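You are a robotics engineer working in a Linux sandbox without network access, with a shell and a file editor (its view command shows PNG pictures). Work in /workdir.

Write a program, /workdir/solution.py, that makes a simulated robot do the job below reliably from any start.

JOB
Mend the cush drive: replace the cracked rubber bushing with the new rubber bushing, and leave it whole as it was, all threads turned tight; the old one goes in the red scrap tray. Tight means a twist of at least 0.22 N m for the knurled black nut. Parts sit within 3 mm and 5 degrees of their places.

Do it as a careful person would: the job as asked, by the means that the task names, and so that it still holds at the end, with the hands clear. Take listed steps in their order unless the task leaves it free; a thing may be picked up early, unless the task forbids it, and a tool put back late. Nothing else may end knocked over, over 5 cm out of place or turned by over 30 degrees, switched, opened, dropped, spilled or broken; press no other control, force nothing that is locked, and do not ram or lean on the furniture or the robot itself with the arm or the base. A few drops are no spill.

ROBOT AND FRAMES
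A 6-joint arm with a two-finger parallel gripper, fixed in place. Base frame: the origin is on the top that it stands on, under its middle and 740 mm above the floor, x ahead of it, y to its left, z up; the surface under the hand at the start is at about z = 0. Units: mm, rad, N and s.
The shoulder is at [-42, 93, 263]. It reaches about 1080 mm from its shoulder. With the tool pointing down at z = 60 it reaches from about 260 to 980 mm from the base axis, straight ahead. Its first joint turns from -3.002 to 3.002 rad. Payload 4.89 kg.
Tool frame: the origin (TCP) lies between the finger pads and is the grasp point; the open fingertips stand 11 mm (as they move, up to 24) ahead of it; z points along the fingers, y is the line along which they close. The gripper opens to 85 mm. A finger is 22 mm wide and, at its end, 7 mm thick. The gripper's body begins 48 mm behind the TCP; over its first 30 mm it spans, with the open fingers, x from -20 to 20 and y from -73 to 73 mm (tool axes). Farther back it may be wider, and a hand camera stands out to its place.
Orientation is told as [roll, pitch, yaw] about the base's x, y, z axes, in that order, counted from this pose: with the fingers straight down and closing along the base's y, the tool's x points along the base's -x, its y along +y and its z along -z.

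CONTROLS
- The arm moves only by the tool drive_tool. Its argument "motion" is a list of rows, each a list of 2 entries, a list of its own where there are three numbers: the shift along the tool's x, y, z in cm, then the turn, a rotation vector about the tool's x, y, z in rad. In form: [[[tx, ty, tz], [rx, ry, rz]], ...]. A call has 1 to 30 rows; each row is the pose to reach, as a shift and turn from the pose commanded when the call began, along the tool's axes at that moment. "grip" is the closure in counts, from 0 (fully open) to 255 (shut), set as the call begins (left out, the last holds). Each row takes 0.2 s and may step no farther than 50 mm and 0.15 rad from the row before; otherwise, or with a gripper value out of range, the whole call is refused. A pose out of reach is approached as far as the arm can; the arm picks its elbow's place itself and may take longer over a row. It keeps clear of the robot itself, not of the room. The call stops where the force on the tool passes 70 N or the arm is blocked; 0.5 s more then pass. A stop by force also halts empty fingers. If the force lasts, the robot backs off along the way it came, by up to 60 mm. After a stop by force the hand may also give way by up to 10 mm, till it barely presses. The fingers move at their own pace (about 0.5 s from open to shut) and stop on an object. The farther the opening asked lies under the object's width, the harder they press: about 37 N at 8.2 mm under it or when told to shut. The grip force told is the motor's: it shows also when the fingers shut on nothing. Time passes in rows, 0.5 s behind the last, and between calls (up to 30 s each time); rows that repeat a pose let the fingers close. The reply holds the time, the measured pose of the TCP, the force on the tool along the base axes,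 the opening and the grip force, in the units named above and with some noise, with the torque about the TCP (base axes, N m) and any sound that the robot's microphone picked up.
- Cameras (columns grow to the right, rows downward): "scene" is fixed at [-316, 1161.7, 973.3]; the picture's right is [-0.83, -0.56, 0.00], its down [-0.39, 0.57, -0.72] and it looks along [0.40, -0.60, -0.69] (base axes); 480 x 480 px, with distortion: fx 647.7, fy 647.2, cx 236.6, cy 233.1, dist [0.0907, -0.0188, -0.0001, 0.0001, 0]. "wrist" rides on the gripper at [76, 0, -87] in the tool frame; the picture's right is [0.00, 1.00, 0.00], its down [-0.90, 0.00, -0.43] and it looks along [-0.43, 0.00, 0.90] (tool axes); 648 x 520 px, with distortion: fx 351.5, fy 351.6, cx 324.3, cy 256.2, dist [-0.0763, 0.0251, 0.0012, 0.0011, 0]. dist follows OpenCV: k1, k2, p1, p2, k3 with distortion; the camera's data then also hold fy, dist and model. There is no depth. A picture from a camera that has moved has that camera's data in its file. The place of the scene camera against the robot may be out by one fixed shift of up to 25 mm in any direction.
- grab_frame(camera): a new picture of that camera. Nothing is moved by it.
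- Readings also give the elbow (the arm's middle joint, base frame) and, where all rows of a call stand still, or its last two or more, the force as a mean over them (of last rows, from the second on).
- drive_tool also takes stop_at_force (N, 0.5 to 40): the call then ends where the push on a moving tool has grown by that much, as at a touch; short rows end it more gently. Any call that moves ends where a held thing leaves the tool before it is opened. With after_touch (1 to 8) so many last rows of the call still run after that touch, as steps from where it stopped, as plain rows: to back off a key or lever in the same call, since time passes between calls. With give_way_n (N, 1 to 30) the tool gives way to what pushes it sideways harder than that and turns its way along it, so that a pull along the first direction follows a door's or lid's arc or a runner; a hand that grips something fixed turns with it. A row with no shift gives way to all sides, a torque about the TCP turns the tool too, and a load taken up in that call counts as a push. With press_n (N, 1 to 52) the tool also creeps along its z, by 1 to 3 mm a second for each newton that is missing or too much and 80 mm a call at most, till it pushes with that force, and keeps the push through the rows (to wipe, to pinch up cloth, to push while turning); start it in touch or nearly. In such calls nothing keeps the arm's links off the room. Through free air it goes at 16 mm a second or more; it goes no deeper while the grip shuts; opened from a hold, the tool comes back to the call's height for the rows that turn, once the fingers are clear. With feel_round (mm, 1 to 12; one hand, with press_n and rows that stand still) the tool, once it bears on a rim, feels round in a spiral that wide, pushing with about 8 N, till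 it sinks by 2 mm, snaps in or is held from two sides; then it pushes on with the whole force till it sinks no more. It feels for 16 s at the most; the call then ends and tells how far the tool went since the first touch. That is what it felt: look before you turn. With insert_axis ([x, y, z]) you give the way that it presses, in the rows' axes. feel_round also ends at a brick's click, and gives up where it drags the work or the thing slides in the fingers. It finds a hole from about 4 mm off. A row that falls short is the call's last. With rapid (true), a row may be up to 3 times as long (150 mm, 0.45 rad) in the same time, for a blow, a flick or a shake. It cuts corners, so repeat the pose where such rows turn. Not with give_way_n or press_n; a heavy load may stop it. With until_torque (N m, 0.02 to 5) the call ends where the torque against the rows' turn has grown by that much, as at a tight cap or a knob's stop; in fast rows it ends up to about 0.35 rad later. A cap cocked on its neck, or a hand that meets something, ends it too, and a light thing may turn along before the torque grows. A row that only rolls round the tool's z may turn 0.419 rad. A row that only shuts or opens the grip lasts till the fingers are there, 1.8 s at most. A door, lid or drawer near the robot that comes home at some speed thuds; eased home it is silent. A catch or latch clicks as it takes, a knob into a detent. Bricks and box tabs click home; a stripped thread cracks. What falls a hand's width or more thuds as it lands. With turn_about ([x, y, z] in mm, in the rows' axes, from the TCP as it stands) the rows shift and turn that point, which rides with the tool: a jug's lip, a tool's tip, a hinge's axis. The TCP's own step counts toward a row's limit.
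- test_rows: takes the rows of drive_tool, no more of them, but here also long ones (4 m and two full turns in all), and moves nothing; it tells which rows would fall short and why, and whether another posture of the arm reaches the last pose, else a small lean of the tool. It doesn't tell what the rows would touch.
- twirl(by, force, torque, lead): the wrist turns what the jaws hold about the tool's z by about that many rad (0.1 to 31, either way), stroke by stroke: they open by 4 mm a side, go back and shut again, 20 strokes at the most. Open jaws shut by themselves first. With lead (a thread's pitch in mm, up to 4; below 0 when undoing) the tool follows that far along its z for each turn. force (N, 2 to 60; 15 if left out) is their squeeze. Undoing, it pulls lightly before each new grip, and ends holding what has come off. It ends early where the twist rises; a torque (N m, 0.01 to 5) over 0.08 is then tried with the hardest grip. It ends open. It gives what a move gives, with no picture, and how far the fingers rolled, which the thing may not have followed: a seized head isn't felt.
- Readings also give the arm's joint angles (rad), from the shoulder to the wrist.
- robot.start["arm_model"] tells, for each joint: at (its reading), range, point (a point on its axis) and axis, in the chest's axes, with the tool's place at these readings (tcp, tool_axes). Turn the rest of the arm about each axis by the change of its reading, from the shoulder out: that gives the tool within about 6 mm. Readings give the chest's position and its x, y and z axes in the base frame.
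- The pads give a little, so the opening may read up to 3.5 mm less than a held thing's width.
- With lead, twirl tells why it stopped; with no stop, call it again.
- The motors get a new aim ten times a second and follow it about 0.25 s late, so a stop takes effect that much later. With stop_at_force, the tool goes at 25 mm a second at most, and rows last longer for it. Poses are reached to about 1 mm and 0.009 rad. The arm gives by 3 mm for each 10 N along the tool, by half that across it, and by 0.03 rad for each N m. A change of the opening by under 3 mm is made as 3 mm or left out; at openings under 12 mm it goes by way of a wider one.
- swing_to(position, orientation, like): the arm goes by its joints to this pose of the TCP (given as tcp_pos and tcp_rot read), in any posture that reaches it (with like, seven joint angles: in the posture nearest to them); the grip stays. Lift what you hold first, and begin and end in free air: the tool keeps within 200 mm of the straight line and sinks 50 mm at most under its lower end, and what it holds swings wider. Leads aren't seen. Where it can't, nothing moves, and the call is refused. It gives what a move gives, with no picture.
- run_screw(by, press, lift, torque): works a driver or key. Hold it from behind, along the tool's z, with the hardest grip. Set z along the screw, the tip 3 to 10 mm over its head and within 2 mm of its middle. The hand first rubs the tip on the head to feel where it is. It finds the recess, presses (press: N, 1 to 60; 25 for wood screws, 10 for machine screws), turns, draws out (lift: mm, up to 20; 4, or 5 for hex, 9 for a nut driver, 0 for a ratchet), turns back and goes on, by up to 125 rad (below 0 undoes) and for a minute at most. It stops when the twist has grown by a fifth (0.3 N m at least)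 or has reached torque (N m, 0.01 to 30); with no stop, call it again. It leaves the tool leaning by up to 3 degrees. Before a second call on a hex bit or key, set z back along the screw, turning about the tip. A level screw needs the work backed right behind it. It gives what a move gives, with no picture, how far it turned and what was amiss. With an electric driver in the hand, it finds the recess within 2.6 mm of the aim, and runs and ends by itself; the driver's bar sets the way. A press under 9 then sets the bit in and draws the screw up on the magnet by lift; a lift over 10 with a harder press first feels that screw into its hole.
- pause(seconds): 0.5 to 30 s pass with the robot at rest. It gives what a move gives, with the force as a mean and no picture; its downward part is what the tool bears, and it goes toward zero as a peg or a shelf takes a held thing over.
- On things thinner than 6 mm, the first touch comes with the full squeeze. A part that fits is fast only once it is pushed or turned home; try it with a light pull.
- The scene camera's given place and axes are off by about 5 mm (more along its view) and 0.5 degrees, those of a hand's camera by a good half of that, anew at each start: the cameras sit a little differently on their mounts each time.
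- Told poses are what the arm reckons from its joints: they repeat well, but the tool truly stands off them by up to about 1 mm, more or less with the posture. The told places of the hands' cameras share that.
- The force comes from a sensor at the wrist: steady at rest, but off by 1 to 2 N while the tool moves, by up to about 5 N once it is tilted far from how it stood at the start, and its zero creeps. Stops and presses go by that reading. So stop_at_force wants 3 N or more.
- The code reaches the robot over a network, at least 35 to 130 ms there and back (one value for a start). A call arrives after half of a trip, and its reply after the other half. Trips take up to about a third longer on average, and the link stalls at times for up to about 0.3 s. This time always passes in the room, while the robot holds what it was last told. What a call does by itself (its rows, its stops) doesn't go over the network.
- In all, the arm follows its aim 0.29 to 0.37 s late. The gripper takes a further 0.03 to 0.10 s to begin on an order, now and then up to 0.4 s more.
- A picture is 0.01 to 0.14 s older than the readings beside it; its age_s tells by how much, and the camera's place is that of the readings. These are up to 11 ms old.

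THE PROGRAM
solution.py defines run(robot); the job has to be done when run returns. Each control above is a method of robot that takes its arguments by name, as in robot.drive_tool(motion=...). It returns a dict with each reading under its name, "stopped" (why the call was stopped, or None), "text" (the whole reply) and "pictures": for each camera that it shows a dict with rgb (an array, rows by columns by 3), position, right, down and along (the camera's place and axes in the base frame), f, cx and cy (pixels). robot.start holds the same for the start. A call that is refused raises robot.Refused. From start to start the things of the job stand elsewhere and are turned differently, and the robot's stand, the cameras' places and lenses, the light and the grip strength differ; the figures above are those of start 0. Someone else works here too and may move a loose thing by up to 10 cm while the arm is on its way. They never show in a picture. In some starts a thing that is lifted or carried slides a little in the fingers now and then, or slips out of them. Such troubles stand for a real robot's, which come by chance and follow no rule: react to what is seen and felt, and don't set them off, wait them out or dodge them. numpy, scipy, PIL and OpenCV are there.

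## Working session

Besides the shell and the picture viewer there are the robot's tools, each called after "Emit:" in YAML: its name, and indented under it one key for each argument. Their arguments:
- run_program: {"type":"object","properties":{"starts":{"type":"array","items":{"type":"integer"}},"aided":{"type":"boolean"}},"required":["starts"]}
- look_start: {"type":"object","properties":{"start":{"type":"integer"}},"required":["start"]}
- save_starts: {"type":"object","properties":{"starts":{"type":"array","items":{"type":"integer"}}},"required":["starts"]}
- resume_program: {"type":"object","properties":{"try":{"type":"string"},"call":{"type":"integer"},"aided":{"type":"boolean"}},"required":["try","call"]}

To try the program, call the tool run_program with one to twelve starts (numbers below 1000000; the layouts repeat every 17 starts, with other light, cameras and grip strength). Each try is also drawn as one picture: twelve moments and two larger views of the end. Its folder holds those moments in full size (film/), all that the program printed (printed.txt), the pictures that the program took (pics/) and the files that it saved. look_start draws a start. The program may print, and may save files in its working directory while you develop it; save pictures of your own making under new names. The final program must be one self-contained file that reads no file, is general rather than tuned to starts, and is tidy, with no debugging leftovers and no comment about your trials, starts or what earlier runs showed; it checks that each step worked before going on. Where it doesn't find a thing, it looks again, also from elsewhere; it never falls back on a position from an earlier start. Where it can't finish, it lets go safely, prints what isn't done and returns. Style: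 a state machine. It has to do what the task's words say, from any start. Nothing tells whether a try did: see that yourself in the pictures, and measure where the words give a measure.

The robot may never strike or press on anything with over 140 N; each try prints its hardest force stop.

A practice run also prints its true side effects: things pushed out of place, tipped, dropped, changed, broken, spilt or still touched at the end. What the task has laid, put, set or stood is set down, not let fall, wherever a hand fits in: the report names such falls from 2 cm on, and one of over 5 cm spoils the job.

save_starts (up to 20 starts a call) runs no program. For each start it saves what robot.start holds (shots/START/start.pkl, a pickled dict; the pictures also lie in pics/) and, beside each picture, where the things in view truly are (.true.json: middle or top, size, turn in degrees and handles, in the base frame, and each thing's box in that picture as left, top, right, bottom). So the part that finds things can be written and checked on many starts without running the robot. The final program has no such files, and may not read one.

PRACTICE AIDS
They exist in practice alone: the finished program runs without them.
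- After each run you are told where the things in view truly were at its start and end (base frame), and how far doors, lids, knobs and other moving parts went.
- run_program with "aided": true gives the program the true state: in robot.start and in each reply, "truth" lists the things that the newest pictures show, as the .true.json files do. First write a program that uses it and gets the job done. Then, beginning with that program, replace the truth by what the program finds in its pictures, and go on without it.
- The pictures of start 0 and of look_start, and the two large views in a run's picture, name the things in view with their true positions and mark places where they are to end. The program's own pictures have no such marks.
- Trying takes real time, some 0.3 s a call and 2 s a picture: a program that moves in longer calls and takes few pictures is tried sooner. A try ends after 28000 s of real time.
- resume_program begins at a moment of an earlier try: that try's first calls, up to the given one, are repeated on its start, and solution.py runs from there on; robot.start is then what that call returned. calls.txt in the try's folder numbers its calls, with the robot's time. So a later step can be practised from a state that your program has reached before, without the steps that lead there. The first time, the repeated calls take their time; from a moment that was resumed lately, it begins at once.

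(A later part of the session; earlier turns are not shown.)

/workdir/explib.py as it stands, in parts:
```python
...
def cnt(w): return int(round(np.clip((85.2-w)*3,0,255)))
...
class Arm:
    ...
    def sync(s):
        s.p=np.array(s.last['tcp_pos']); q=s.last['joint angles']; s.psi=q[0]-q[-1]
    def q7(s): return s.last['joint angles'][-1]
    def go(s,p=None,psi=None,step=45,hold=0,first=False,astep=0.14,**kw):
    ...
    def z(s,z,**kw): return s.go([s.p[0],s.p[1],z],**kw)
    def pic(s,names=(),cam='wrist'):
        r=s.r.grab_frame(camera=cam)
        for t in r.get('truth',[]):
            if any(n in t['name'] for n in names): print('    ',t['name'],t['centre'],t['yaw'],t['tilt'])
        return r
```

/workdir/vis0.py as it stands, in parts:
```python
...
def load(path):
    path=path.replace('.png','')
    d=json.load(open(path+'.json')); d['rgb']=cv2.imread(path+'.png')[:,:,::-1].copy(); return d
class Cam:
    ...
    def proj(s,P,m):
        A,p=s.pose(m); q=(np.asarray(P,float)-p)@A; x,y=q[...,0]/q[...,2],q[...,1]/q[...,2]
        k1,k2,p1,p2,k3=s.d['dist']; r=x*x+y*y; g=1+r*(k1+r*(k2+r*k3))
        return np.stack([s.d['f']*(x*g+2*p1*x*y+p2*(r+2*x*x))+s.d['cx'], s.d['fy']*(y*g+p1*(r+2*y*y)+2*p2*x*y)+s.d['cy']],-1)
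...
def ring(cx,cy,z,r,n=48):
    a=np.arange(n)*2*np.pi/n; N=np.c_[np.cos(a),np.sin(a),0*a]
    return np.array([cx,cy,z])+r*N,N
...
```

View /workdir/view/m.png

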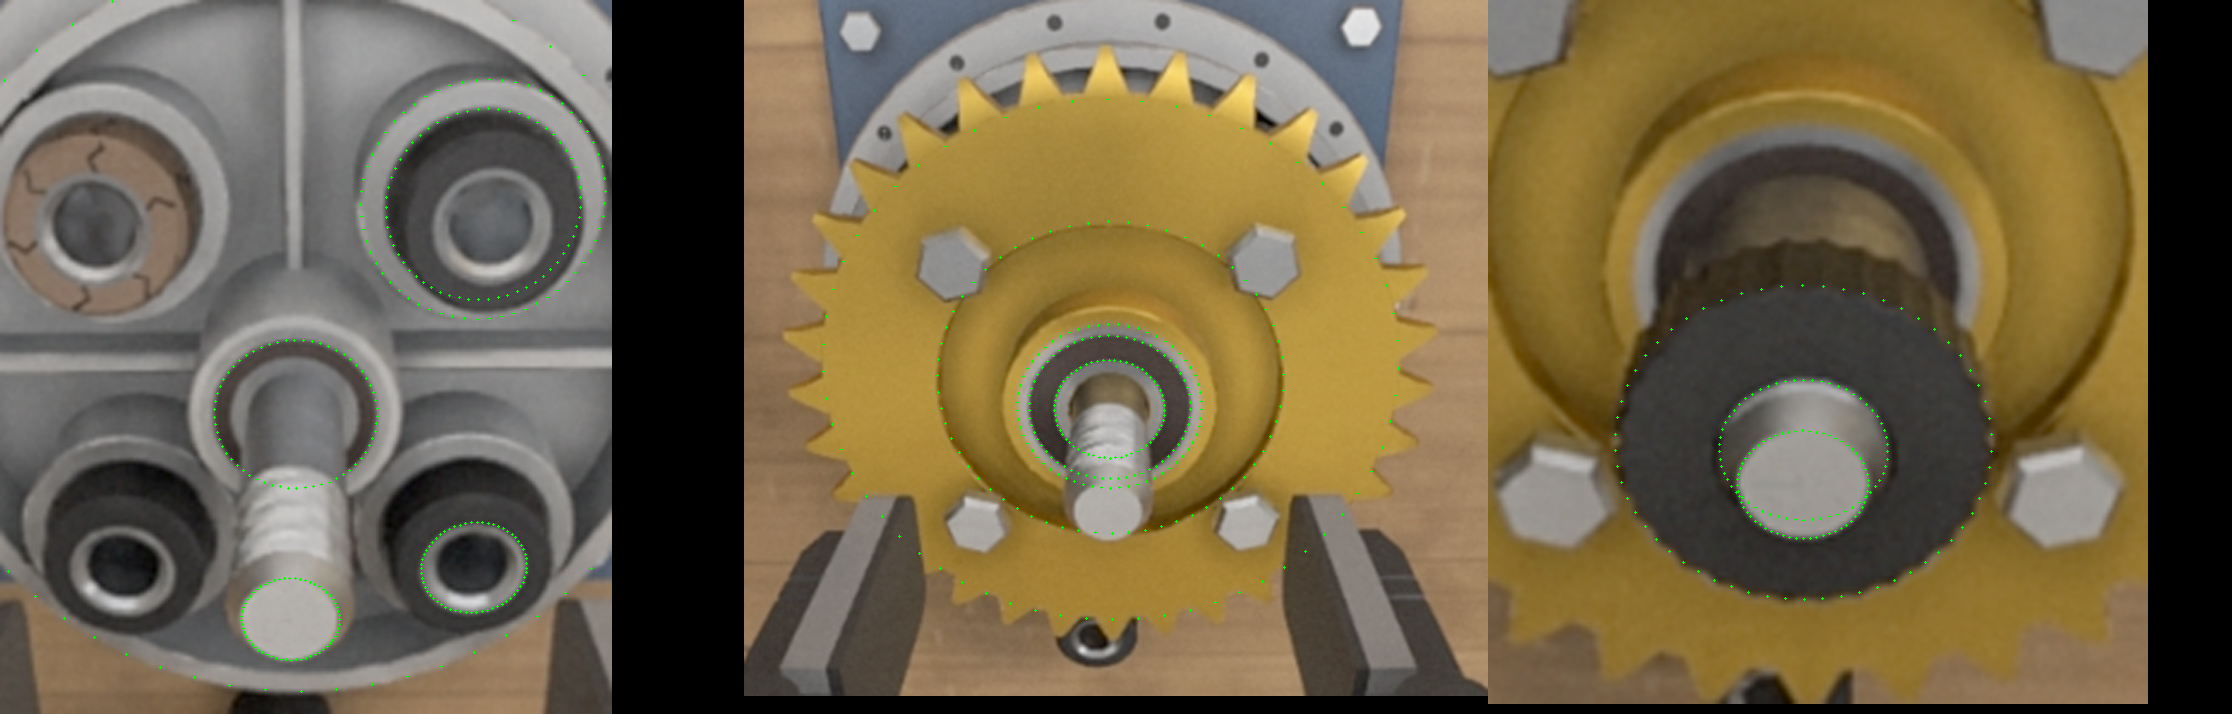

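```bash
cd /workdir; cat > exp.py <<'E'
def run(robot):
    a=Arm(robot)
    c=np.array([155.4,600.8,0.])
    k=c+[-30,-30,0]
    a.psi=3.14
    a.go(psi=0.785)
    a.go(k+[0,0,165],grip=cnt(38))
    a.z(105)
    zg=90
    a.z(zg,step=5,stop_at_force=4)
    a.go(grip=255,hold=1); a.pic(['crack'])
    if a.last['width']>31: return
    a.z(zg+24,step=2,hold=2,stop_at_force=40); a.pic(['crack'])
    if a.last['stopped']: return
    a.z(180); a.pic(['crack'])
    a.go([140,390,180]); a.z(65); a.z(30,step=5,stop_at_force=4)
    a.go(grip=cnt(44)); a.z(120); a.pic(['crack'])
    a.z(200); a.go(k+[0,0,200],psi=0.785); a.z(140); a.pic()
    a.z(200)
    a.go([278.5,594.5,200],psi=1.57,grip=cnt(50)); a.z(100); a.pic(['new'])
    a.z(zg-45,step=20); a.go(grip=255,hold=1); a.pic(['new'])
    a.z(200); a.pic(['new'])
    a.go(k+[0,0,200],psi=0.785); a.z(zg+27,hold=1); a.pic(['new'])
    a.z(zg-5,step=2,stop_at_force=6); a.pic(['new'])
    a.go(press_n=15,hold=5); a.pic(['new'])
    a.go(grip=cnt(40)); a.z(180); a.pic(['new'])
    a.go([-35.4,599.8,180],psi=0,grip=cnt(58)); a.sync(); a.psi=0; a.z(56.8); a.go(grip=255,hold=1)
    a.z(215); a.go(c+[0,0,215],step=25); a.z(185,hold=2); a.pic(['carrier'])
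    a.z(108,step=4,stop_at_force=10); a.pic(['carrier'])
    if a.p[2]>118: return
    a.go(grip=cnt(56)); a.z(200); a.pic(['carrier'])
    a.go([25.8,710.4,200],grip=cnt(44)); a.z(26); a.go(grip=255,hold=1)
    a.z(200); a.go(c+[0,0,200]); a.z(170,hold=1); a.z(120,step=4,stop_at_force=5); a.pic(['collar'])
    a.go(grip=cnt(44)); a.z(200)
    a.go([25.4,490.6,200],grip=cnt(52)); a.z(24); a.go(grip=255,hold=1)
    a.z(200); a.go(c+[0,0,200]); a.go(psi=a.psi+a.q7()+2.8); a.z(170,hold=1); a.pic(['nut'])
    a.z(140,step=3,stop_at_force=5); a.pic(['nut'])
    a.go(psi=a.psi-5.6,press_n=5,hold=2); a.pic(['nut'])
    a.z(a.p[2]+2,hold=2); a.z(a.p[2]-2)
E
cat explib.py exp.py > solution.py
```

```text
(no output)
```

Emit:
resume_program:
  try: "runs/007_start0"
  call: 77
  aided: true

```text
start 0: the program ran to its end; ended at 230 s after 75 calls; force stops 0; side effects: cd nut is still touched; picture: runs/009_start0/film.png
truly, at the start (base frame, mm): new rubber bushing middle [278.0, 594.0, 16.0], turned -83.0 degrees; black rubber bushing middle [125.0, 630.0, 61.0], turned -90.0 degrees; gold sprocket carrier middle [155.0, 600.0, 78.0], turned -90.0 degrees; axle collar middle [155.0, 600.0, 108.0], turned -90.0 degrees; knurled black nut middle [155.0, 600.0, 124.0], turned -90.0 degrees; red scrap tray inside top [140.0, 390.0, 4.0], turned -90.0 degrees; leaflet middle [474.0, 552.0, 133.0], turned -81.0 degrees; red scrap tray middle [140.0, 390.0, 15.0], turned -90.0 degrees
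truly, at the end (base frame, mm): black rubber bushing middle [125.0, 630.0, 61.0], turned -90.0 degrees; gold sprocket carrier middle [155.0, 600.0, 78.0], turned -90.0 degrees; axle collar middle [155.0, 600.0, 108.0], turned -88.0 degrees; knurled black nut middle [155.0, 600.0, 132.0], turned 32.0 degrees; cracked rubber bushing middle [139.0, 389.0, 20.0], turned -90.0 degrees; red scrap tray inside top [140.0, 390.0, 4.0], turned -90.0 degrees; red scrap tray middle [140.0, 390.0, 15.0], turned -90.0 degrees; leaflet middle [474.0, 552.0, 133.0], turned -81.0 degrees; blue brake shoes box middle [-55.0, 820.0, 16.0], turned -88.0 degrees; small yellow marked gear middle [-75.0, 360.0, 9.0], turned -96.0 degrees
0.0, -0.003] F[0.4, -0.2, -0.6] T[0.03, 0.04, 0.02] w26.0 
go [155.4 600.8 120. ] 0 {'stop_at_force': 5} -> t206.7 p[156.2, 600.6, 156.7] r[-0.004, 0.0, -0.003] F[-0.2, -0.8, -1.5] T[0.06, -0.02, 0.0] w26.0 ["stopped in row 6: the force on the tool changed by as much as was asked; the commanded pose now lies on the row's line, as far along as the tool got"]
     axle collar [155.0, 600.0, 140.0] -90.0 1
go [156.2 600.6 156.7] 0 {'grip': 124} -> t208.0 p[156.2, 600.6, 156.7] r[-0.004, 0.0, -0.003] F[0.0, -0.47, -1.01] T[0.06, -0.01, 0.0] w44.1 
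go [156.2 600.6 200. ] 0 {} -> t209.0 p[156.2, 601.0, 200.4] r[-0.002, 0.0, -0.003] F[0.2, -0.8, -0.9] T[0.12, 0.02, -0.01] w44.1 
go [ 25.4 490.6 200. ] 0 {'grip': 100} -> t210.5 p[24.6, 490.9, 200.3] r[-0.002, -0.002, -0.003] F[0.7, -0.3, -0.5] T[0.05, 0.11, 0.01] w52.1 
go [ 25.4 490.6  24. ] 0 {} -> t212.1 p[24.5, 490.8, 24.9] r[-0.006, 0.002, -0.003] F[0.0, -0.2, 0.3] T[0.05, -0.02, 0.01] w52.1 
go [ 25.4 490.6  24. ] 0 {'grip': 255} -> t213.4 p[24.6, 490.8, 24.8] r[-0.004, 0.002, -0.003] F[-0.17, 0.01, 0.25] T[0.02, -0.03, 0.02] w34.0 
go [ 25.4 490.6 200. ] 0 {} -> t215.0 p[25.2, 491.1, 200.5] r[-0.004, 0.002, -0.003] F[0.3, 0.1, -1.9] T[0.0, 0.03, -0.02] w34.0 
go [155.4 600.8 200. ] 0 {} -> t216.5 p[155.6, 601.1, 200.0] r[-0.004, 0.002, -0.005] F[-0.2, -0.3, -1.2] T[0.04, -0.05, 0.0] w34.0 
go [155.4 600.8 200. ] 4.0 {} -> t219.3 p[155.1, 601.0, 200.2] r[0.0, -0.003, -2.293] F[0.2, -0.3, -1.1] T[0.06, 0.02, 0.01] w34.0 
go [155.4 600.8 170. ] 4.0 {} -> t220.4 p[155.0, 601.1, 170.6] r[0.0, -0.002, -2.295] F[0.2, 0.2, -0.7] T[-0.02, 0.02, 0.01] w34.0 
     knurled black nut [155.0, 601.0, 153.0] -8.0 0
go [155.4 600.8 140. ] 4.0 {'stop_at_force': 5} -> t222.6 p[155.3, 600.8, 155.9] r[0.0, -0.003, -2.295] F[0.4, -1.1, -1.5] T[0.0, 0.02, 0.0] w34.0 ["stopped in row 7: the force on the tool changed by as much as was asked; the commanded pose now lies on the row's line, as far along as the tool got"]
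     knurled black nut [155.0, 601.0, 138.0] -8.0 1
go [155.3 600.8 155.9] -1.6 {'press_n': 5} -> t227.1 p[155.0, 600.1, 149.5] r[0.0, -0.005, -1.611] F[-0.54, -6.02, 3.89] T[-0.12, -0.01, 0.05] w33.6 
     knurled black nut [155.0, 600.0, 132.0] 32.0 0
go [155.  600.1 151.5] -1.6 {} -> t228.5 p[155.0, 600.1, 149.5] r[0.0, -0.005, -1.613] F[-0.33, -5.39, 1.53] T[-0.06, 0.0, 0.03] w33.6 
go [155.  600.1 149.5] -1.6 {} -> t229.5 p[155.0, 600.1, 149.5] r[0.0, -0.005, -1.613] F[-0.5, -6.0, 3.5] T[-0.12, 0.0, 0.02] w33.6
```

```bash
cd /workdir; D=$(ls -d runs/* | tail -1); echo $D; cat $D/printed.txt | cut -c1-170 | grep -E "stop_at|press|    |grip': 255" ; cat $D/calls.txt | tail -1; ls $D/pics/*.png | xargs -n1 basename | tr '\n' ' '
```

```text
runs/009_start0
go [125.4 570.8  90. ] 0.79 {'stop_at_force': 4} -> t139.0 p[125.5, 571.0, 90.6] r[0.001, 0.004, 0.778] F[-0.3, -0.2, -0.2] T[0.04, -0.03, 0.01] w37.6 
go [125.4 570.8  90. ] 0.79 {'grip': 255} -> t140.3 p[125.5, 571.0, 90.5] r[0.001, 0.004, 0.778] F[-0.26, -0.11, 0.05] T[0.01, -0.01, 0.01] w26.9 
     cracked rubber bushing [125.0, 570.0, 61.0] -90.0 1
go [125.4 570.8 114. ] 0.79 {'stop_at_force': 40} -> t144.0 p[125.5, 571.1, 114.4] r[0.001, 0.004, 0.778] F[0.39, -0.24, -1.59] T[0.01, 0.04, -0.01] w26.9 
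     cracked rubber bushing [125.0, 570.0, 85.0] -90.0 1
     cracked rubber bushing [125.0, 570.0, 151.0] -90.0 1
go [140. 390.  30.] 0.79 {'stop_at_force': 4} -> t150.2 p[139.8, 390.1, 48.9] r[0.001, 0.004, 0.778] F[0.4, 0.1, -0.9] T[-0.01, 0.05, 0.01] w27.3 ["stopped in row 6: the 
     cracked rubber bushing [139.0, 389.0, 20.0] -90.0 0
     new rubber bushing [278.0, 594.0, 16.0] -83.0 0
go [278.5 594.5  45. ] 1.57 {'grip': 255} -> t164.3 p[278.9, 594.0, 45.3] r[0.005, 0.0, 1.566] F[-0.12, -0.01, 0.24] T[0.02, -0.04, 0.02] w27.5 
     new rubber bushing [279.0, 594.0, 16.0] -82.0 0
     new rubber bushing [278.0, 593.0, 171.0] -82.0 0
     new rubber bushing [125.0, 570.0, 88.0] -127.0 1
go [125.4 570.8  85. ] 0.79 {'stop_at_force': 6} -> t173.4 p[126.1, 571.0, 90.2] r[-0.005, 0.004, 0.785] F[0.3, 0.5, -0.3] T[-0.06, 0.01, 0.0] w27.5 ["stopped in row 16: 
     new rubber bushing [125.0, 570.0, 61.0] -126.0 0
go [126.1 571.   90.2] 0.79 {'press_n': 15} -> t175.5 p[126.3, 571.2, 88.5] r[-0.002, 0.0, 0.784] F[0.66, -2.42, 12.44] T[-0.07, 0.05, 0.01] w27.5 
     new rubber bushing [126.0, 570.0, 61.0] -124.0 0
     new rubber bushing [125.0, 570.0, 61.0] -124.0 0
go [-35.9 599.7  56.8] 0 {'grip': 255} -> t183.5 p[-35.7, 599.2, 56.7] r[-0.004, 0.0, -0.003] F[0.03, -0.31, 0.75] T[-0.16, -0.05, 0.0] w44.1 
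     gold sprocket carrier [156.0, 600.0, 149.0] -90.0 0
go [155.4 600.8 108. ] 0 {'stop_at_force': 10} -> t193.7 p[154.9, 600.4, 113.3] r[-0.002, 0.0, -0.003] F[0.4, 0.1, -3.6] T[-0.01, 0.07, 0.0] w44.1 ["stopped in row 20: th
     gold sprocket carrier [155.0, 600.0, 78.0] -90.0 0
     gold sprocket carrier [155.0, 600.0, 78.0] -90.0 0
go [ 25.8 710.4  26. ] 0 {'grip': 255} -> t200.7 p[26.6, 710.5, 26.0] r[-0.004, 0.0, -0.003] F[0.52, -0.03, 0.23] T[0.04, 0.08, 0.01] w26.0 
go [155.4 600.8 120. ] 0 {'stop_at_force': 5} -> t206.7 p[156.2, 600.6, 156.7] r[-0.004, 0.0, -0.003] F[-0.2, -0.8, -1.5] T[0.06, -0.02, 0.0] w26.0 ["stopped in row 6: th
     axle collar [155.0, 600.0, 140.0] -90.0 1
go [ 25.4 490.6  24. ] 0 {'grip': 255} -> t213.4 p[24.6, 490.8, 24.8] r[-0.004, 0.002, -0.003] F[-0.17, 0.01, 0.25] T[0.02, -0.03, 0.02] w34.0 
     knurled black nut [155.0, 601.0, 153.0] -8.0 0
go [155.4 600.8 140. ] 4.0 {'stop_at_force': 5} -> t222.6 p[155.3, 600.8, 155.9] r[0.0, -0.003, -2.295] F[0.4, -1.1, -1.5] T[0.0, 0.02, 0.0] w34.0 ["stopped in row 7: the
     knurled black nut [155.0, 601.0, 138.0] -8.0 1
go [155.3 600.8 155.9] -1.6 {'press_n': 5} -> t227.1 p[155.0, 600.1, 149.5] r[0.0, -0.005, -1.611] F[-0.54, -6.02, 3.89] T[-0.12, -0.01, 0.05] w33.6 
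     knurled black nut [155.0, 600.0, 132.0] 32.0 0
152 229.5 s drive_tool
099_wrist.png 106_wrist.png 108_wrist.png 110_wrist.png 117_wrist.png 122_wrist.png 126_wrist.png 129_wrist.png 132_wrist.png 135_wrist.png 137_wrist.png 140_wrist.png 143_wrist.png 151_wrist.png 153_wrist.png 157_wrist.png 166_wrist.png 177_wrist.png 179_wrist.png 181_wrist.png 
```

```bash
cd /workdir; cat > exp.py <<'E'
def run(robot):
    a=Arm(robot)
    a.go([155.3,600.6,a.p[2]-3],grip=cnt(46),first=True)
    for i in range(9):
        a.go(psi=a.psi+a.q7()+2.8)
        fast=i<5
        a.go(a.p-[0,0,1.34],psi=a.psi-5.6,grip=255,first=True,until_torque=0.12,astep=0.41 if fast else 0.2,hold=0)
        a.pic(['nut'])
        if a.last['stopped']: break
        a.go(grip=cnt(46))
    a.sync()
    a.go(hold=2)
    for i in range(14):
        a.go(psi=a.psi-0.04,hold=1)
        if abs(a.last['torque'][2])>0.45: break
    a.pic(['nut'])
    a.go(grip=cnt(46)); a.pic(['nut']); a.go(grip=255)
    for i in range(12):
        a.go(psi=a.psi+0.02,hold=1)
    a.pic(['nut'])
E
cat explib.py exp.py > solution.py
```

```text
(no output)
```

Emit:
resume_program:
  try: "runs/009_start0"
  call: 152
  aided: true

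```text
start 0: the program ran to its end; ended at 320 s after 50 calls; force stops 0; side effects: cd nut is still touched; picture: runs/010_start0/film.png
truly, at the start (base frame, mm): new rubber bushing middle [278.0, 594.0, 16.0], turned -83.0 degrees; black rubber bushing middle [125.0, 630.0, 61.0], turned -90.0 degrees; gold sprocket carrier middle [155.0, 600.0, 78.0], turned -90.0 degrees; axle collar middle [155.0, 600.0, 108.0], turned -90.0 degrees; knurled black nut middle [155.0, 600.0, 124.0], turned -90.0 degrees; red scrap tray inside top [140.0, 390.0, 4.0], turned -90.0 degrees; leaflet middle [474.0, 552.0, 133.0], turned -81.0 degrees; red scrap tray middle [140.0, 390.0, 15.0], turned -90.0 degrees
truly, at the end (base frame, mm): black rubber bushing middle [125.0, 630.0, 61.0], turned -90.0 degrees; gold sprocket carrier middle [155.0, 600.0, 78.0], turned -90.0 degrees; axle collar middle [155.0, 600.0, 108.0], turned -88.0 degrees; knurled black nut middle [155.0, 600.0, 124.0], turned -71.0 degrees; cracked rubber bushing middle [139.0, 389.0, 20.0], turned -90.0 degrees; red scrap tray inside top [140.0, 390.0, 4.0], turned -90.0 degrees; red scrap tray middle [140.0, 390.0, 15.0], turned -90.0 degrees; leaflet middle [474.0, 552.0, 133.0], turned -81.0 degrees; blue brake shoes box middle [-55.0, 820.0, 16.0], turned -88.0 degrees; small yellow marked gear middle [-75.0, 360.0, 9.0], turned -96.0 degrees
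1.4 137.5] -1.64 {} -> t300.6 p[155.3, 601.5, 137.4] r[-0.004, 0.002, -1.623] F[0.4, 0.5, -0.6] T[-0.02, -0.04, 0.36] w32.8 
go [155.1 601.4 137.5] -1.68 {} -> t301.8 p[155.4, 601.6, 137.4] r[-0.003, 0.003, -1.662] F[0.6, 0.2, -0.3] T[0.01, -0.02, 0.45] w32.8 
go [155.1 601.4 137.5] -1.72 {} -> t302.9 p[155.4, 601.4, 137.4] r[-0.005, -0.002, -1.698] F[1.1, 0.4, 0.3] T[-0.1, -0.05, 0.52] w32.8 
     knurled black nut [155.0, 600.0, 124.0] -80.0 0
go [155.1 601.4 137.5] -1.72 {'grip': 118} -> t304.2 p[155.4, 601.4, 137.4] r[-0.005, 0.0, -1.712] F[0.26, 0.55, 0.12] T[-0.04, 0.02, 0.02] w46.0 
     knurled black nut [155.0, 600.0, 124.0] -80.0 0
go [155.1 601.4 137.5] -1.72 {'grip': 255} -> t306.1 p[155.4, 601.4, 137.5] r[-0.004, -0.002, -1.709] F[0.32, 0.36, 0.33] T[0.02, 0.05, 0.25] w33.2 
go [155.1 601.4 137.5] -1.7 {} -> t307.3 p[155.4, 601.4, 137.5] r[-0.004, -0.002, -1.7] F[-0.1, 0.3, 0.0] T[-0.05, -0.07, -0.1] w32.8 
go [155.1 601.4 137.5] -1.68 {} -> t308.5 p[155.4, 601.4, 137.5] r[-0.002, -0.002, -1.677] F[-0.6, 0.2, -0.3] T[0.03, 0.0, -0.17] w32.8 
go [155.1 601.4 137.5] -1.66 {} -> t309.6 p[155.4, 601.4, 137.5] r[-0.002, -0.002, -1.663] F[0.5, 0.0, -0.2] T[0.03, 0.06, -0.11] w32.8 
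go [155.1 601.4 137.5] -1.64 {} -> t310.8 p[155.3, 601.4, 137.5] r[-0.002, -0.002, -1.646] F[-0.4, 0.3, -0.2] T[0.0, 0.15, -0.28] w32.8 
go [155.1 601.4 137.5] -1.62 {} -> t311.9 p[155.3, 601.4, 137.4] r[-0.002, -0.002, -1.623] F[-0.5, -0.4, -0.6] T[0.16, -0.09, -0.36] w32.8 
go [155.1 601.4 137.5] -1.6 {} -> t313.1 p[155.3, 601.4, 137.4] r[-0.002, -0.001, -1.602] F[0.1, 0.2, -0.9] T[0.07, 0.19, -0.26] w32.8 
go [155.1 601.4 137.5] -1.58 {} -> t314.2 p[155.2, 601.4, 137.4] r[-0.001, -0.002, -1.579] F[-0.7, 0.3, -0.4] T[0.11, -0.32, -0.23] w32.8 
go [155.1 601.4 137.5] -1.56 {} -> t315.4 p[155.2, 601.4, 137.3] r[-0.002, -0.002, -1.555] F[0.3, -0.2, 0.1] T[0.01, 0.31, -0.09] w32.8 
go [155.1 601.4 137.5] -1.54 {} -> t316.5 p[155.2, 601.4, 137.3] r[-0.002, -0.002, -1.539] F[-0.1, 0.2, -0.5] T[0.11, -0.31, -0.12] w32.8 
go [155.1 601.4 137.5] -1.52 {} -> t317.7 p[155.2, 601.4, 137.3] r[-0.002, -0.002, -1.513] F[0.6, -0.1, -0.5] T[0.12, -0.2, -0.04] w32.8 
go [155.1 601.4 137.5] -1.5 {} -> t318.8 p[155.1, 601.4, 137.3] r[-0.002, -0.002, -1.494] F[1.6, 0.9, -0.8] T[0.08, 0.15, -0.02] w32.8 
go [155.1 601.4 137.5] -1.48 {} -> t320.0 p[155.1, 601.4, 137.3] r[-0.002, -0.002, -1.476] F[0.2, 0.1, -0.2] T[0.01, -0.25, 0.02] w32.8 
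     knurled black nut [155.0, 600.0, 124.0] -71.0 0
```

```bash
cd /workdir; D=$(ls -d runs/* | tail -1); echo $D; cat $D/printed.txt | cut -c1-330 | grep -vE "grip': 118" ; cat $D/calls.txt | tail -1
```

```text
runs/010_start0
go [155.3 600.6 146.5] 3.99 {} -> t234.8 p[155.4, 601.9, 144.4] r[0.004, -0.005, -2.285] F[0.9, -0.2, 0.0] T[0.06, 0.11, 0.01] w45.6 
go [155.3 600.6 145.2] -1.61 {'grip': 255, 'until_torque': 0.12} -> t240.4 p[155.2, 601.5, 143.1] r[-0.004, -0.002, -1.607] F[0.3, -0.9, -0.3] T[0.08, -0.04, 0.04] w32.8 
     knurled black nut [155.0, 600.0, 131.0] 73.0 0
go [155.3 600.6 145.2] 3.98 {} -> t245.2 p[155.1, 601.7, 142.9] r[0.001, -0.004, -2.293] F[0.9, -0.5, -0.1] T[0.08, 0.11, 0.01] w45.6 
go [155.3 600.6 143.8] -1.62 {'grip': 255, 'until_torque': 0.12} -> t250.2 p[155.3, 601.5, 141.8] r[-0.003, 0.0, -1.613] F[-1.4, -2.3, -0.4] T[0.0, 0.01, 0.03] w33.6 
     knurled black nut [155.0, 600.0, 129.0] 111.0 0
go [155.3 600.6 143.8] 3.98 {} -> t255.0 p[155.5, 602.0, 141.9] r[0.0, -0.004, -2.297] F[-0.4, -0.7, -0.7] T[0.1, -0.07, 0.02] w45.1 
go [155.3 600.6 142.5] -1.62 {'grip': 255, 'until_torque': 0.12} -> t259.4 p[155.5, 601.6, 140.7] r[-0.005, 0.0, -1.616] F[-0.6, -1.9, -0.6] T[-0.02, 0.08, 0.04] w33.6 
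     knurled black nut [155.0, 600.0, 128.0] 152.0 0
go [155.3 600.6 142.5] 3.99 {} -> t264.2 p[155.4, 601.9, 140.6] r[0.0, -0.002, -2.29] F[-0.2, -0.2, -0.3] T[0.04, -0.06, 0.02] w45.6 
go [155.3 600.6 141.1] -1.61 {'grip': 255, 'until_torque': 0.12} -> t269.8 p[155.3, 601.3, 139.4] r[-0.003, -0.002, -1.605] F[0.2, -0.5, -0.2] T[0.01, -0.01, 0.04] w32.8 
     knurled black nut [155.0, 600.0, 127.0] -168.0 0
go [155.3 600.6 141.1] 3.98 {} -> t274.6 p[155.2, 601.5, 139.9] r[0.0, -0.003, -2.288] F[0.8, 0.0, -0.2] T[0.03, 0.1, 0.0] w45.6 
go [155.3 600.6 139.8] -1.61 {'grip': 255, 'until_torque': 0.12} -> t280.2 p[155.5, 601.1, 138.6] r[-0.003, 0.002, -1.614] F[-2.1, -2.1, -0.1] T[0.02, -0.02, 0.04] w33.6 
     knurled black nut [155.0, 600.0, 125.0] -129.0 0
go [155.3 600.6 139.8] 3.98 {} -> t285.1 p[155.4, 601.4, 138.6] r[0.002, -0.002, -2.288] F[0.1, -0.3, 0.0] T[0.05, 0.0, 0.02] w45.1 
go [155.3 600.6 138.5] -1.61 {'grip': 255, 'until_torque': 0.12} -> t292.2 p[155.1, 601.4, 137.5] r[-0.005, 0.002, -1.402] F[-0.2, 0.0, -0.3] T[0.04, 0.04, -0.02] w33.2 ['stopped in row 29: the torque grew by the amount asked; the commanded pose is now the measured one']
     knurled black nut [155.0, 600.0, 124.0] -71.0 0
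go [155.1 601.4 137.5] -1.4 {} -> t293.7 p[155.1, 601.4, 137.5] r[-0.005, 0.002, -1.395] F[-0.13, 0.68, -0.1] T[0.02, 0.02, -0.02] w33.2 
go [155.1 601.4 137.5] -1.44 {} -> t294.8 p[155.1, 601.4, 137.5] r[-0.006, 0.002, -1.433] F[0.8, 0.2, -0.5] T[0.14, -0.14, 0.02] w33.2 
go [155.1 601.4 137.5] -1.48 {} -> t296.0 p[155.1, 601.4, 137.5] r[-0.005, 0.002, -1.473] F[0.2, -0.4, 0.1] T[0.09, -0.03, 0.04] w33.2 
go [155.1 601.4 137.5] -1.52 {} -> t297.1 p[155.2, 601.5, 137.5] r[-0.004, 0.001, -1.508] F[0.3, 0.0, -0.1] T[0.16, -0.16, 0.03] w32.8 
go [155.1 601.4 137.5] -1.56 {} -> t298.3 p[155.2, 601.5, 137.5] r[-0.004, 0.002, -1.55] F[0.0, -0.1, -0.2] T[0.06, -0.15, 0.19] w32.8 
go [155.1 601.4 137.5] -1.6 {} -> t299.4 p[155.3, 601.5, 137.5] r[-0.004, 0.003, -1.587] F[0.5, -0.1, 0.0] T[0.01, -0.13, 0.24] w32.8 
go [155.1 601.4 137.5] -1.64 {} -> t300.6 p[155.3, 601.5, 137.4] r[-0.004, 0.002, -1.623] F[0.4, 0.5, -0.6] T[-0.02, -0.04, 0.36] w32.8 
go [155.1 601.4 137.5] -1.68 {} -> t301.8 p[155.4, 601.6, 137.4] r[-0.003, 0.003, -1.662] F[0.6, 0.2, -0.3] T[0.01, -0.02, 0.45] w32.8 
go [155.1 601.4 137.5] -1.72 {} -> t302.9 p[155.4, 601.4, 137.4] r[-0.005, -0.002, -1.698] F[1.1, 0.4, 0.3] T[-0.1, -0.05, 0.52] w32.8 
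     knurled black nut [155.0, 600.0, 124.0] -80.0 0
     knurled black nut [155.0, 600.0, 124.0] -80.0 0
go [155.1 601.4 137.5] -1.72 {'grip': 255} -> t306.1 p[155.4, 601.4, 137.5] r[-0.004, -0.002, -1.709] F[0.32, 0.36, 0.33] T[0.02, 0.05, 0.25] w33.2 
go [155.1 601.4 137.5] -1.7 {} -> t307.3 p[155.4, 601.4, 137.5] r[-0.004, -0.002, -1.7] F[-0.1, 0.3, 0.0] T[-0.05, -0.07, -0.1] w32.8 
go [155.1 601.4 137.5] -1.68 {} -> t308.5 p[155.4, 601.4, 137.5] r[-0.002, -0.002, -1.677] F[-0.6, 0.2, -0.3] T[0.03, 0.0, -0.17] w32.8 
go [155.1 601.4 137.5] -1.66 {} -> t309.6 p[155.4, 601.4, 137.5] r[-0.002, -0.002, -1.663] F[0.5, 0.0, -0.2] T[0.03, 0.06, -0.11] w32.8 
go [155.1 601.4 137.5] -1.64 {} -> t310.8 p[155.3, 601.4, 137.5] r[-0.002, -0.002, -1.646] F[-0.4, 0.3, -0.2] T[0.0, 0.15, -0.28] w32.8 
go [155.1 601.4 137.5] -1.62 {} -> t311.9 p[155.3, 601.4, 137.4] r[-0.002, -0.002, -1.623] F[-0.5, -0.4, -0.6] T[0.16, -0.09, -0.36] w32.8 
go [155.1 601.4 137.5] -1.6 {} -> t313.1 p[155.3, 601.4, 137.4] r[-0.002, -0.001, -1.602] F[0.1, 0.2, -0.9] T[0.07, 0.19, -0.26] w32.8 
go [155.1 601.4 137.5] -1.58 {} -> t314.2 p[155.2, 601.4, 137.4] r[-0.001, -0.002, -1.579] F[-0.7, 0.3, -0.4] T[0.11, -0.32, -0.23] w32.8 
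go [155.1 601.4 137.5] -1.56 {} -> t315.4 p[155.2, 601.4, 137.3] r[-0.002, -0.002, -1.555] F[0.3, -0.2, 0.1] T[0.01, 0.31, -0.09] w32.8 
go [155.1 601.4 137.5] -1.54 {} -> t316.5 p[155.2, 601.4, 137.3] r[-0.002, -0.002, -1.539] F[-0.1, 0.2, -0.5] T[0.11, -0.31, -0.12] w32.8 
go [155.1 601.4 137.5] -1.52 {} -> t317.7 p[155.2, 601.4, 137.3] r[-0.002, -0.002, -1.513] F[0.6, -0.1, -0.5] T[0.12, -0.2, -0.04] w32.8 
go [155.1 601.4 137.5] -1.5 {} -> t318.8 p[155.1, 601.4, 137.3] r[-0.002, -0.002, -1.494] F[1.6, 0.9, -0.8] T[0.08, 0.15, -0.02] w32.8 
go [155.1 601.4 137.5] -1.48 {} -> t320.0 p[155.1, 601.4, 137.3] r[-0.002, -0.002, -1.476] F[0.2, 0.1, -0.2] T[0.01, -0.25, 0.02] w32.8 
     knurled black nut [155.0, 600.0, 124.0] -71.0 0
202 320.1 s grab_frame
```

Emit:
save_starts:
  starts: [17,18,19,20,21,22,23,24,25,26,27,28,29,30,31,32,33,34,35,36]

```text
shots/17: start.pkl, pics/000_scene.true.json, pics/000_wrist.true.json
shots/18: start.pkl, pics/000_scene.true.json, pics/000_wrist.true.json
shots/19: start.pkl, pics/000_scene.true.json, pics/000_wrist.true.json
shots/20: start.pkl, pics/000_scene.true.json, pics/000_wrist.true.json
shots/21: start.pkl, pics/000_scene.true.json, pics/000_wrist.true.json
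shots/22: start.pkl, pics/000_scene.true.json, pics/000_wrist.true.json
shots/23: start.pkl, pics/000_scene.true.json, pics/000_wrist.true.json
shots/24: start.pkl, pics/000_scene.true.json, pics/000_wrist.true.json
shots/25: start.pkl, pics/000_scene.true.json, pics/000_wrist.true.json
shots/26: start.pkl, pics/000_scene.true.json, pics/000_wrist.true.json
shots/27: start.pkl, pics/000_scene.true.json, pics/000_wrist.true.json
shots/28: start.pkl, pics/000_scene.true.json, pics/000_wrist.true.json
shots/29: start.pkl, pics/000_scene.true.json, pics/000_wrist.true.json
shots/30: start.pkl, pics/000_scene.true.json, pics/000_wrist.true.json
shots/31: start.pkl, pics/000_scene.true.json, pics/000_wrist.true.json
shots/32: start.pkl, pics/000_scene.true.json, pics/000_wrist.true.json
shots/33: start.pkl, pics/000_scene.true.json, pics/000_wrist.true.json
shots/34: start.pkl, pics/000_scene.true.json, pics/000_wrist.true.json
shots/35: start.pkl, pics/000_scene.true.json, pics/000_wrist.true.json
shots/36: start.pkl, pics/000_scene.true.json, pics/000_wrist.true.json
```

Emit:
save_starts:
  starts: [37,38,39,40,41,42,43,44,45,46,47,48,49,50,51,52,53,54,55,56]

```text
shots/37: start.pkl, pics/000_scene.true.json, pics/000_wrist.true.json
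shots/38: start.pkl, pics/000_scene.true.json, pics/000_wrist.true.json
shots/39: start.pkl, pics/000_scene.true.json, pics/000_wrist.true.json
shots/40: start.pkl, pics/000_scene.true.json, pics/000_wrist.true.json
shots/41: start.pkl, pics/000_scene.true.json, pics/000_wrist.true.json
shots/42: start.pkl, pics/000_scene.true.json, pics/000_wrist.true.json
shots/43: start.pkl, pics/000_scene.true.json, pics/000_wrist.true.json
shots/44: start.pkl, pics/000_scene.true.json, pics/000_wrist.true.json
shots/45: start.pkl, pics/000_scene.true.json, pics/000_wrist.true.json
shots/46: start.pkl, pics/000_scene.true.json, pics/000_wrist.true.json
shots/47: start.pkl, pics/000_scene.true.json, pics/000_wrist.true.json
shots/48: start.pkl, pics/000_scene.true.json, pics/000_wrist.true.json
shots/49: start.pkl, pics/000_scene.true.json, pics/000_wrist.true.json
shots/50: start.pkl, pics/000_scene.true.json, pics/000_wrist.true.json
shots/51: start.pkl, pics/000_scene.true.json, pics/000_wrist.true.json
shots/52: start.pkl, pics/000_scene.true.json, pics/000_wrist.true.json
shots/53: start.pkl, pics/000_scene.true.json, pics/000_wrist.true.json
shots/54: start.pkl, pics/000_scene.true.json, pics/000_wrist.true.json
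shots/55: start.pkl, pics/000_scene.true.json, pics/000_wrist.true.json
shots/56: start.pkl, pics/000_scene.true.json, pics/000_wrist.true.json
```

```bash
cd /workdir; cat > /tmp/col.py <<'E'
import sys; sys.path.insert(0,'/workdir')
from vis0 import *
import pickle
m=np.zeros(6)
def truth(s):
    T={}
    for c in ['scene','wrist']:
        for t in json.load(open(f'shots/{s}/pics/000_{c}.true.json'))['things']: T[t['name']]=t
    return T
rows=[]
for s in range(57):
    d=pickle.load(open(f'shots/{s}/start.pkl','rb')); T=truth(s)
    c0=np.array(T['gold sprocket carrier']['centre']); a=np.radians(T['gold sprocket carrier']['yaw'])
    Rz=np.array([[np.cos(a),np.sin(a)],[-np.sin(a),np.cos(a)]])
    loc=lambda n:(Rz@(np.array(T[n].get('centre',T[n].get('top')))[:2]-c0[:2])).round() if n in T else None
    line=f"{s} bush {loc('new rubber bushing')} leaf {loc('leaflet')} {(T['leaflet']['yaw']-np.degrees(a)+180)%360-180 if 'leaflet' in T else ''} base {(Rz@(-c0[:2])).round()}"
    for cn in ('scene','wrist'):
        c=Cam(d['pictures'][cn]); f=cv2.blur(c.rgb.astype(np.float32),(3,3))+4
        u=np.log(f[...,0]/f[...,1]); v=np.log(f[...,1]/f[...,2]); L=f.mean(2)
        w=(u>.12)&(u<.6)&(v>.15)&(v<.8)&(L>40)
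        line+=f' | wood {np.median(u[w]):.2f} {np.median(v[w]):.2f} {np.median(L[w]):.0f}'
        p=c.proj(ring(c0[0],c0[1],94,53)[0],m).round().astype(int); ok=(p[:,0]>0)&(p[:,1]>0)&(p[:,0]<u.shape[1])&(p[:,1]<u.shape[0])
        if ok.mean()>.6: p=p[ok]; line+=f' gold {np.median(u[p[:,1],p[:,0]]):.2f} {np.median(v[p[:,1],p[:,0]]):.2f} {np.median(L[p[:,1],p[:,0]]):.0f}'
    if s<17 or s%3==0: print(line if s<17 else line[line.index('|'):]+f' {s} {loc("new rubber bushing")}')
E
python3 /tmp/col.py
```

```text
0 bush [  6. 123.] leaf [ 48. 319.] 9.0 base [ 600. -155.] | wood 0.25 0.40 97 gold 0.26 0.83 83 | wood 0.28 0.38 87
1 bush [113.  81.] leaf None  base [-600. -155.] | wood 0.28 0.38 112 gold 0.27 0.92 101 | wood 0.27 0.38 121 gold 0.28 0.98 107
2 bush [ -78. -107.] leaf None  base [-600.   45.] | wood 0.34 0.43 96 gold 0.33 0.52 78 | wood 0.29 0.39 100 gold 0.33 1.05 87
3 bush [ -33. -159.] leaf [-63. 296.] -16.0 base [-600. -155.] | wood 0.31 0.39 101 gold 0.33 0.89 87 | wood 0.28 0.39 92 gold 0.26 1.08 113
4 bush [-108. -117.] leaf [117. 251.] -18.0 base [600.  95.] | wood 0.24 0.30 119 gold 0.25 0.87 103 | wood 0.25 0.31 133 gold 0.21 0.93 176
5 bush [-137.    6.] leaf [109. 301.] 7.0 base [-600.  145.] | wood 0.27 0.41 96 gold 0.29 0.57 90 | wood 0.31 0.42 88
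6 bush [101. 104.] leaf None  base [600.  45.] | wood 0.24 0.38 116 gold 0.17 0.41 63 | wood 0.28 0.37 123 gold 0.30 1.06 102
7 bush [-116.  -31.] leaf [ 28. 218.] 1.0 base [550.  45.] | wood 0.19 0.29 126 gold 0.21 0.81 92 | wood 0.19 0.27 127 gold 0.14 0.82 181
8 bush [114. 118.] leaf None  base [550.  45.] | wood 0.26 0.39 104 gold 0.28 0.89 96 | wood 0.23 0.37 94 gold 0.25 1.09 83
9 bush [-66. 105.] leaf [ 78. 315.] -17.0 base [-600. -155.] | wood 0.27 0.37 113 gold 0.27 0.73 97 | wood 0.26 0.36 133
10 bush [-293.   66.] leaf None  base [600. -55.] | wood 0.31 0.41 109 gold 0.34 1.03 69 | wood 0.33 0.40 95 gold 0.25 0.21 53
11 bush [-145.   43.] leaf [-89. 268.] 15.0 base [600.  95.] | wood 0.22 0.37 114 gold 0.19 0.48 71 | wood 0.23 0.34 124 gold 0.22 0.99 146
12 bush [ -49. -168.] leaf [-21. 274.] -17.0 base [600.  95.] | wood 0.28 0.38 101 gold 0.28 0.96 97 | wood 0.31 0.38 104 gold 0.26 0.66 132
13 bush [-96. 136.] leaf [-98. 332.] -11.0 base [ 600. -155.] | wood 0.28 0.37 110 gold 0.27 0.88 93 | wood 0.27 0.38 103 gold 0.24 1.03 147
14 bush [99. 86.] leaf [ 86. 272.] -9.0 base [600.  95.] | wood 0.28 0.37 103 gold 0.27 0.80 84 | wood 0.33 0.41 96 gold 0.28 1.02 166
15 bush [ -71. -221.] leaf [121. 284.] -7.0 base [600. 145.] | wood 0.26 0.40 116 gold 0.29 0.98 92 | wood 0.26 0.36 99 gold 0.22 0.20 35
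16 bush [-225.    2.] leaf [ 53. 218.] 0.0 base [ 550. -205.] | wood 0.22 0.38 136 gold 0.22 0.82 84 | wood 0.31 0.43 90
| wood 0.21 0.35 103 gold 0.19 0.75 90 | wood 0.27 0.39 83 gold 0.27 1.02 69 18 [113.  81.]
| wood 0.28 0.37 113 gold 0.30 0.86 77 | wood 0.27 0.34 110 21 [-107. -116.]
| wood 0.31 0.44 127 gold 0.33 0.62 98 | wood 0.27 0.40 125 24 [-116.  -31.]
| wood 0.30 0.47 118 gold 0.30 0.99 105 | wood 0.24 0.41 141 gold 0.25 1.09 127 27 [-293.   66.]
| wood 0.23 0.39 112 gold 0.20 0.51 96 | wood 0.22 0.38 166 gold 0.21 0.99 158 30 [-96. 136.]
| wood 0.24 0.38 113 gold 0.16 0.36 75 | wood 0.30 0.40 144 gold 0.36 1.16 93 33 [-225.    2.]
| wood 0.27 0.38 102 gold 0.26 0.94 98 | wood 0.30 0.38 101 gold 0.29 1.03 93 36 [ -78. -107.]
| wood 0.24 0.30 125 gold 0.23 0.89 114 | wood 0.25 0.30 128 gold 0.23 0.95 126 39 [-137.    7.]
| wood 0.22 0.34 122 gold 0.23 0.86 96 | wood 0.20 0.31 109 gold 0.17 0.90 162 42 [114. 118.]
| wood 0.32 0.41 112 gold 0.31 0.76 93 | wood 0.30 0.41 133 gold 0.30 1.03 106 45 [-145.   43.]
| wood 0.23 0.36 112 gold 0.26 1.08 82 | wood 0.24 0.37 118 gold 0.29 1.07 88 48 [99. 86.]
| wood 0.32 0.45 108 gold 0.29 1.01 116 | wood 0.28 0.42 102 51 [  6. 123.]
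| wood 0.26 0.35 101 gold 0.27 0.82 96 | wood 0.26 0.37 121 gold 0.29 1.04 108 54 [ -33. -159.]
```

```bash
cd /workdir; cat > exp.py <<'E'
def run(robot):
    a=Arm(robot)
    a.go([155.3,600.6,a.p[2]-1],grip=cnt(46),first=True)
    a.go(psi=a.psi+a.q7()+2.8); a.sync(); a.go([155.4,600.8,148.5])
    for i in range(9):
        a.go(a.p-[0,0,1.34],psi=a.psi-(5.6 if i!=4 else 5.6),grip=255,first=True,until_torque=0.12,astep=0.41)
        if a.last['stopped']: break
        a.go(psi=a.psi+a.q7()+2.8,grip=cnt(46),first=True)
    a.sync(); a.pic(['nut'])
    a.go(psi=a.psi+a.q7()+1.0,grip=cnt(46),first=True); a.pic(['nut']); a.go(grip=255)
    for i in range(14):
        a.go(psi=a.psi-0.08,hold=2)
        if i%2: a.pic(['nut'])
        if 'crack' in a.last['text']: break
    a.go(grip=cnt(46)); a.z(200)
    try:
        print(robot.drive_tool(motion=[[[2,0,0],[0,0,-0.4]]])['text'][:60])
    except robot.Refused as e: print('refused',e)
E
cat explib.py exp.py > solution.py
cat > /tmp/b.py <<'E'
import sys,re; sys.path.insert(0,'/workdir')
from vis0 import *
import glob
for f in sorted(glob.glob('runs/007_start0/pics/*wrist.json'))[1:]:
    c=Cam(load(f[:-5])); T=c.p+c.A@np.array([0,0.9024*76.2-0.4308*87.1,0.4308*76.2+0.9024*87.1]); z=c.A@np.array([0,-0.4308,0.9024]); print(T,(z*1000).round(1))
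E
python3 /tmp/b.py; grep -B1 -E "^    " runs/007_start0/printed.txt | grep ^go | cut -c1-110 | sed 's/.*->//'
```

```text
[155.32 599.51 164.72] [    0.3    -1.4 -1000. ]
[155.3  600.23 125.51] [    0.1     1.6 -1000. ]
[155.17 600.32 190.18] [   -0.3    -1.3 -1000. ]
[ 25.82 710.58  70.02] [    0.2     0.5 -1000. ]
[154.39 600.17 165.  ] [   -0.     -0.7 -1000. ]
[154.8  600.27 113.9 ] [    0.      1.5 -1000. ]
[154.61 600.28 117.71] [    0.1     1.8 -1000. ]
[154.82 600.34 138.93] [    0.3     1.3 -1000. ]
[154.32 600.17 214.03] [    0.3     1.6 -1000. ]
[-35.25 601.08 130.35] [    0.7     1.6 -1000. ]
[155.28 600.83 199.29] [   -0.1     0.9 -1000. ]
[155.09 600.95 164.7 ] [   -0.1     0.3 -1000. ]
[154.98 601.07 164.57] [   -3.3     0.9 -1000. ]
[155.3  601.23 164.38] [  -2.3   -3.7 -999.9]
 t85.8 p[155.0, 599.5, 125.3] r[0.001, 0.0, -0.007] F[0.04, 1.58, 0.32] 
 t89.3 p[155.1, 599.5, 189.9] r[0.0, 0.0, -0.006] F[0.6, -0.3, -1.4] T[0.05, 0.08, 
 t98.3 p[25.9, 709.8, 69.8] r[0.002, 0.0, -0.006] F[0.6, 0.0, -0.6] T[0.0, 0.09,
 t108.4 p[154.8, 599.6, 113.6] r[0.002, 0.0, -0.005] F[0.59, 0.41, -0
 t110.6 p[154.7, 599.6, 117.4] r[0.002, 0.0, -0.005] F[0.43, 
 t113.3 p[154.6, 599.6, 138.7] r[0.002, 0.0, -0.005] F[0.01, 
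 t116.2 p[154.1, 599.5, 213.7] r[0.002, 0.0, -0.005] F[0.27, -0.05, -5.85] T[0.0
 t125.1 p[-35.4, 600.2, 130.0] r[0.002, 0.0, -0.005] F[0.3, -0.2, -0.9] T[0.04, 
 t128.3 p[155.3, 600.4, 199.5] r[0.002, 0.002, -0.005] F[-0.1, 0.6, -0.5] T[-0.09, 
```

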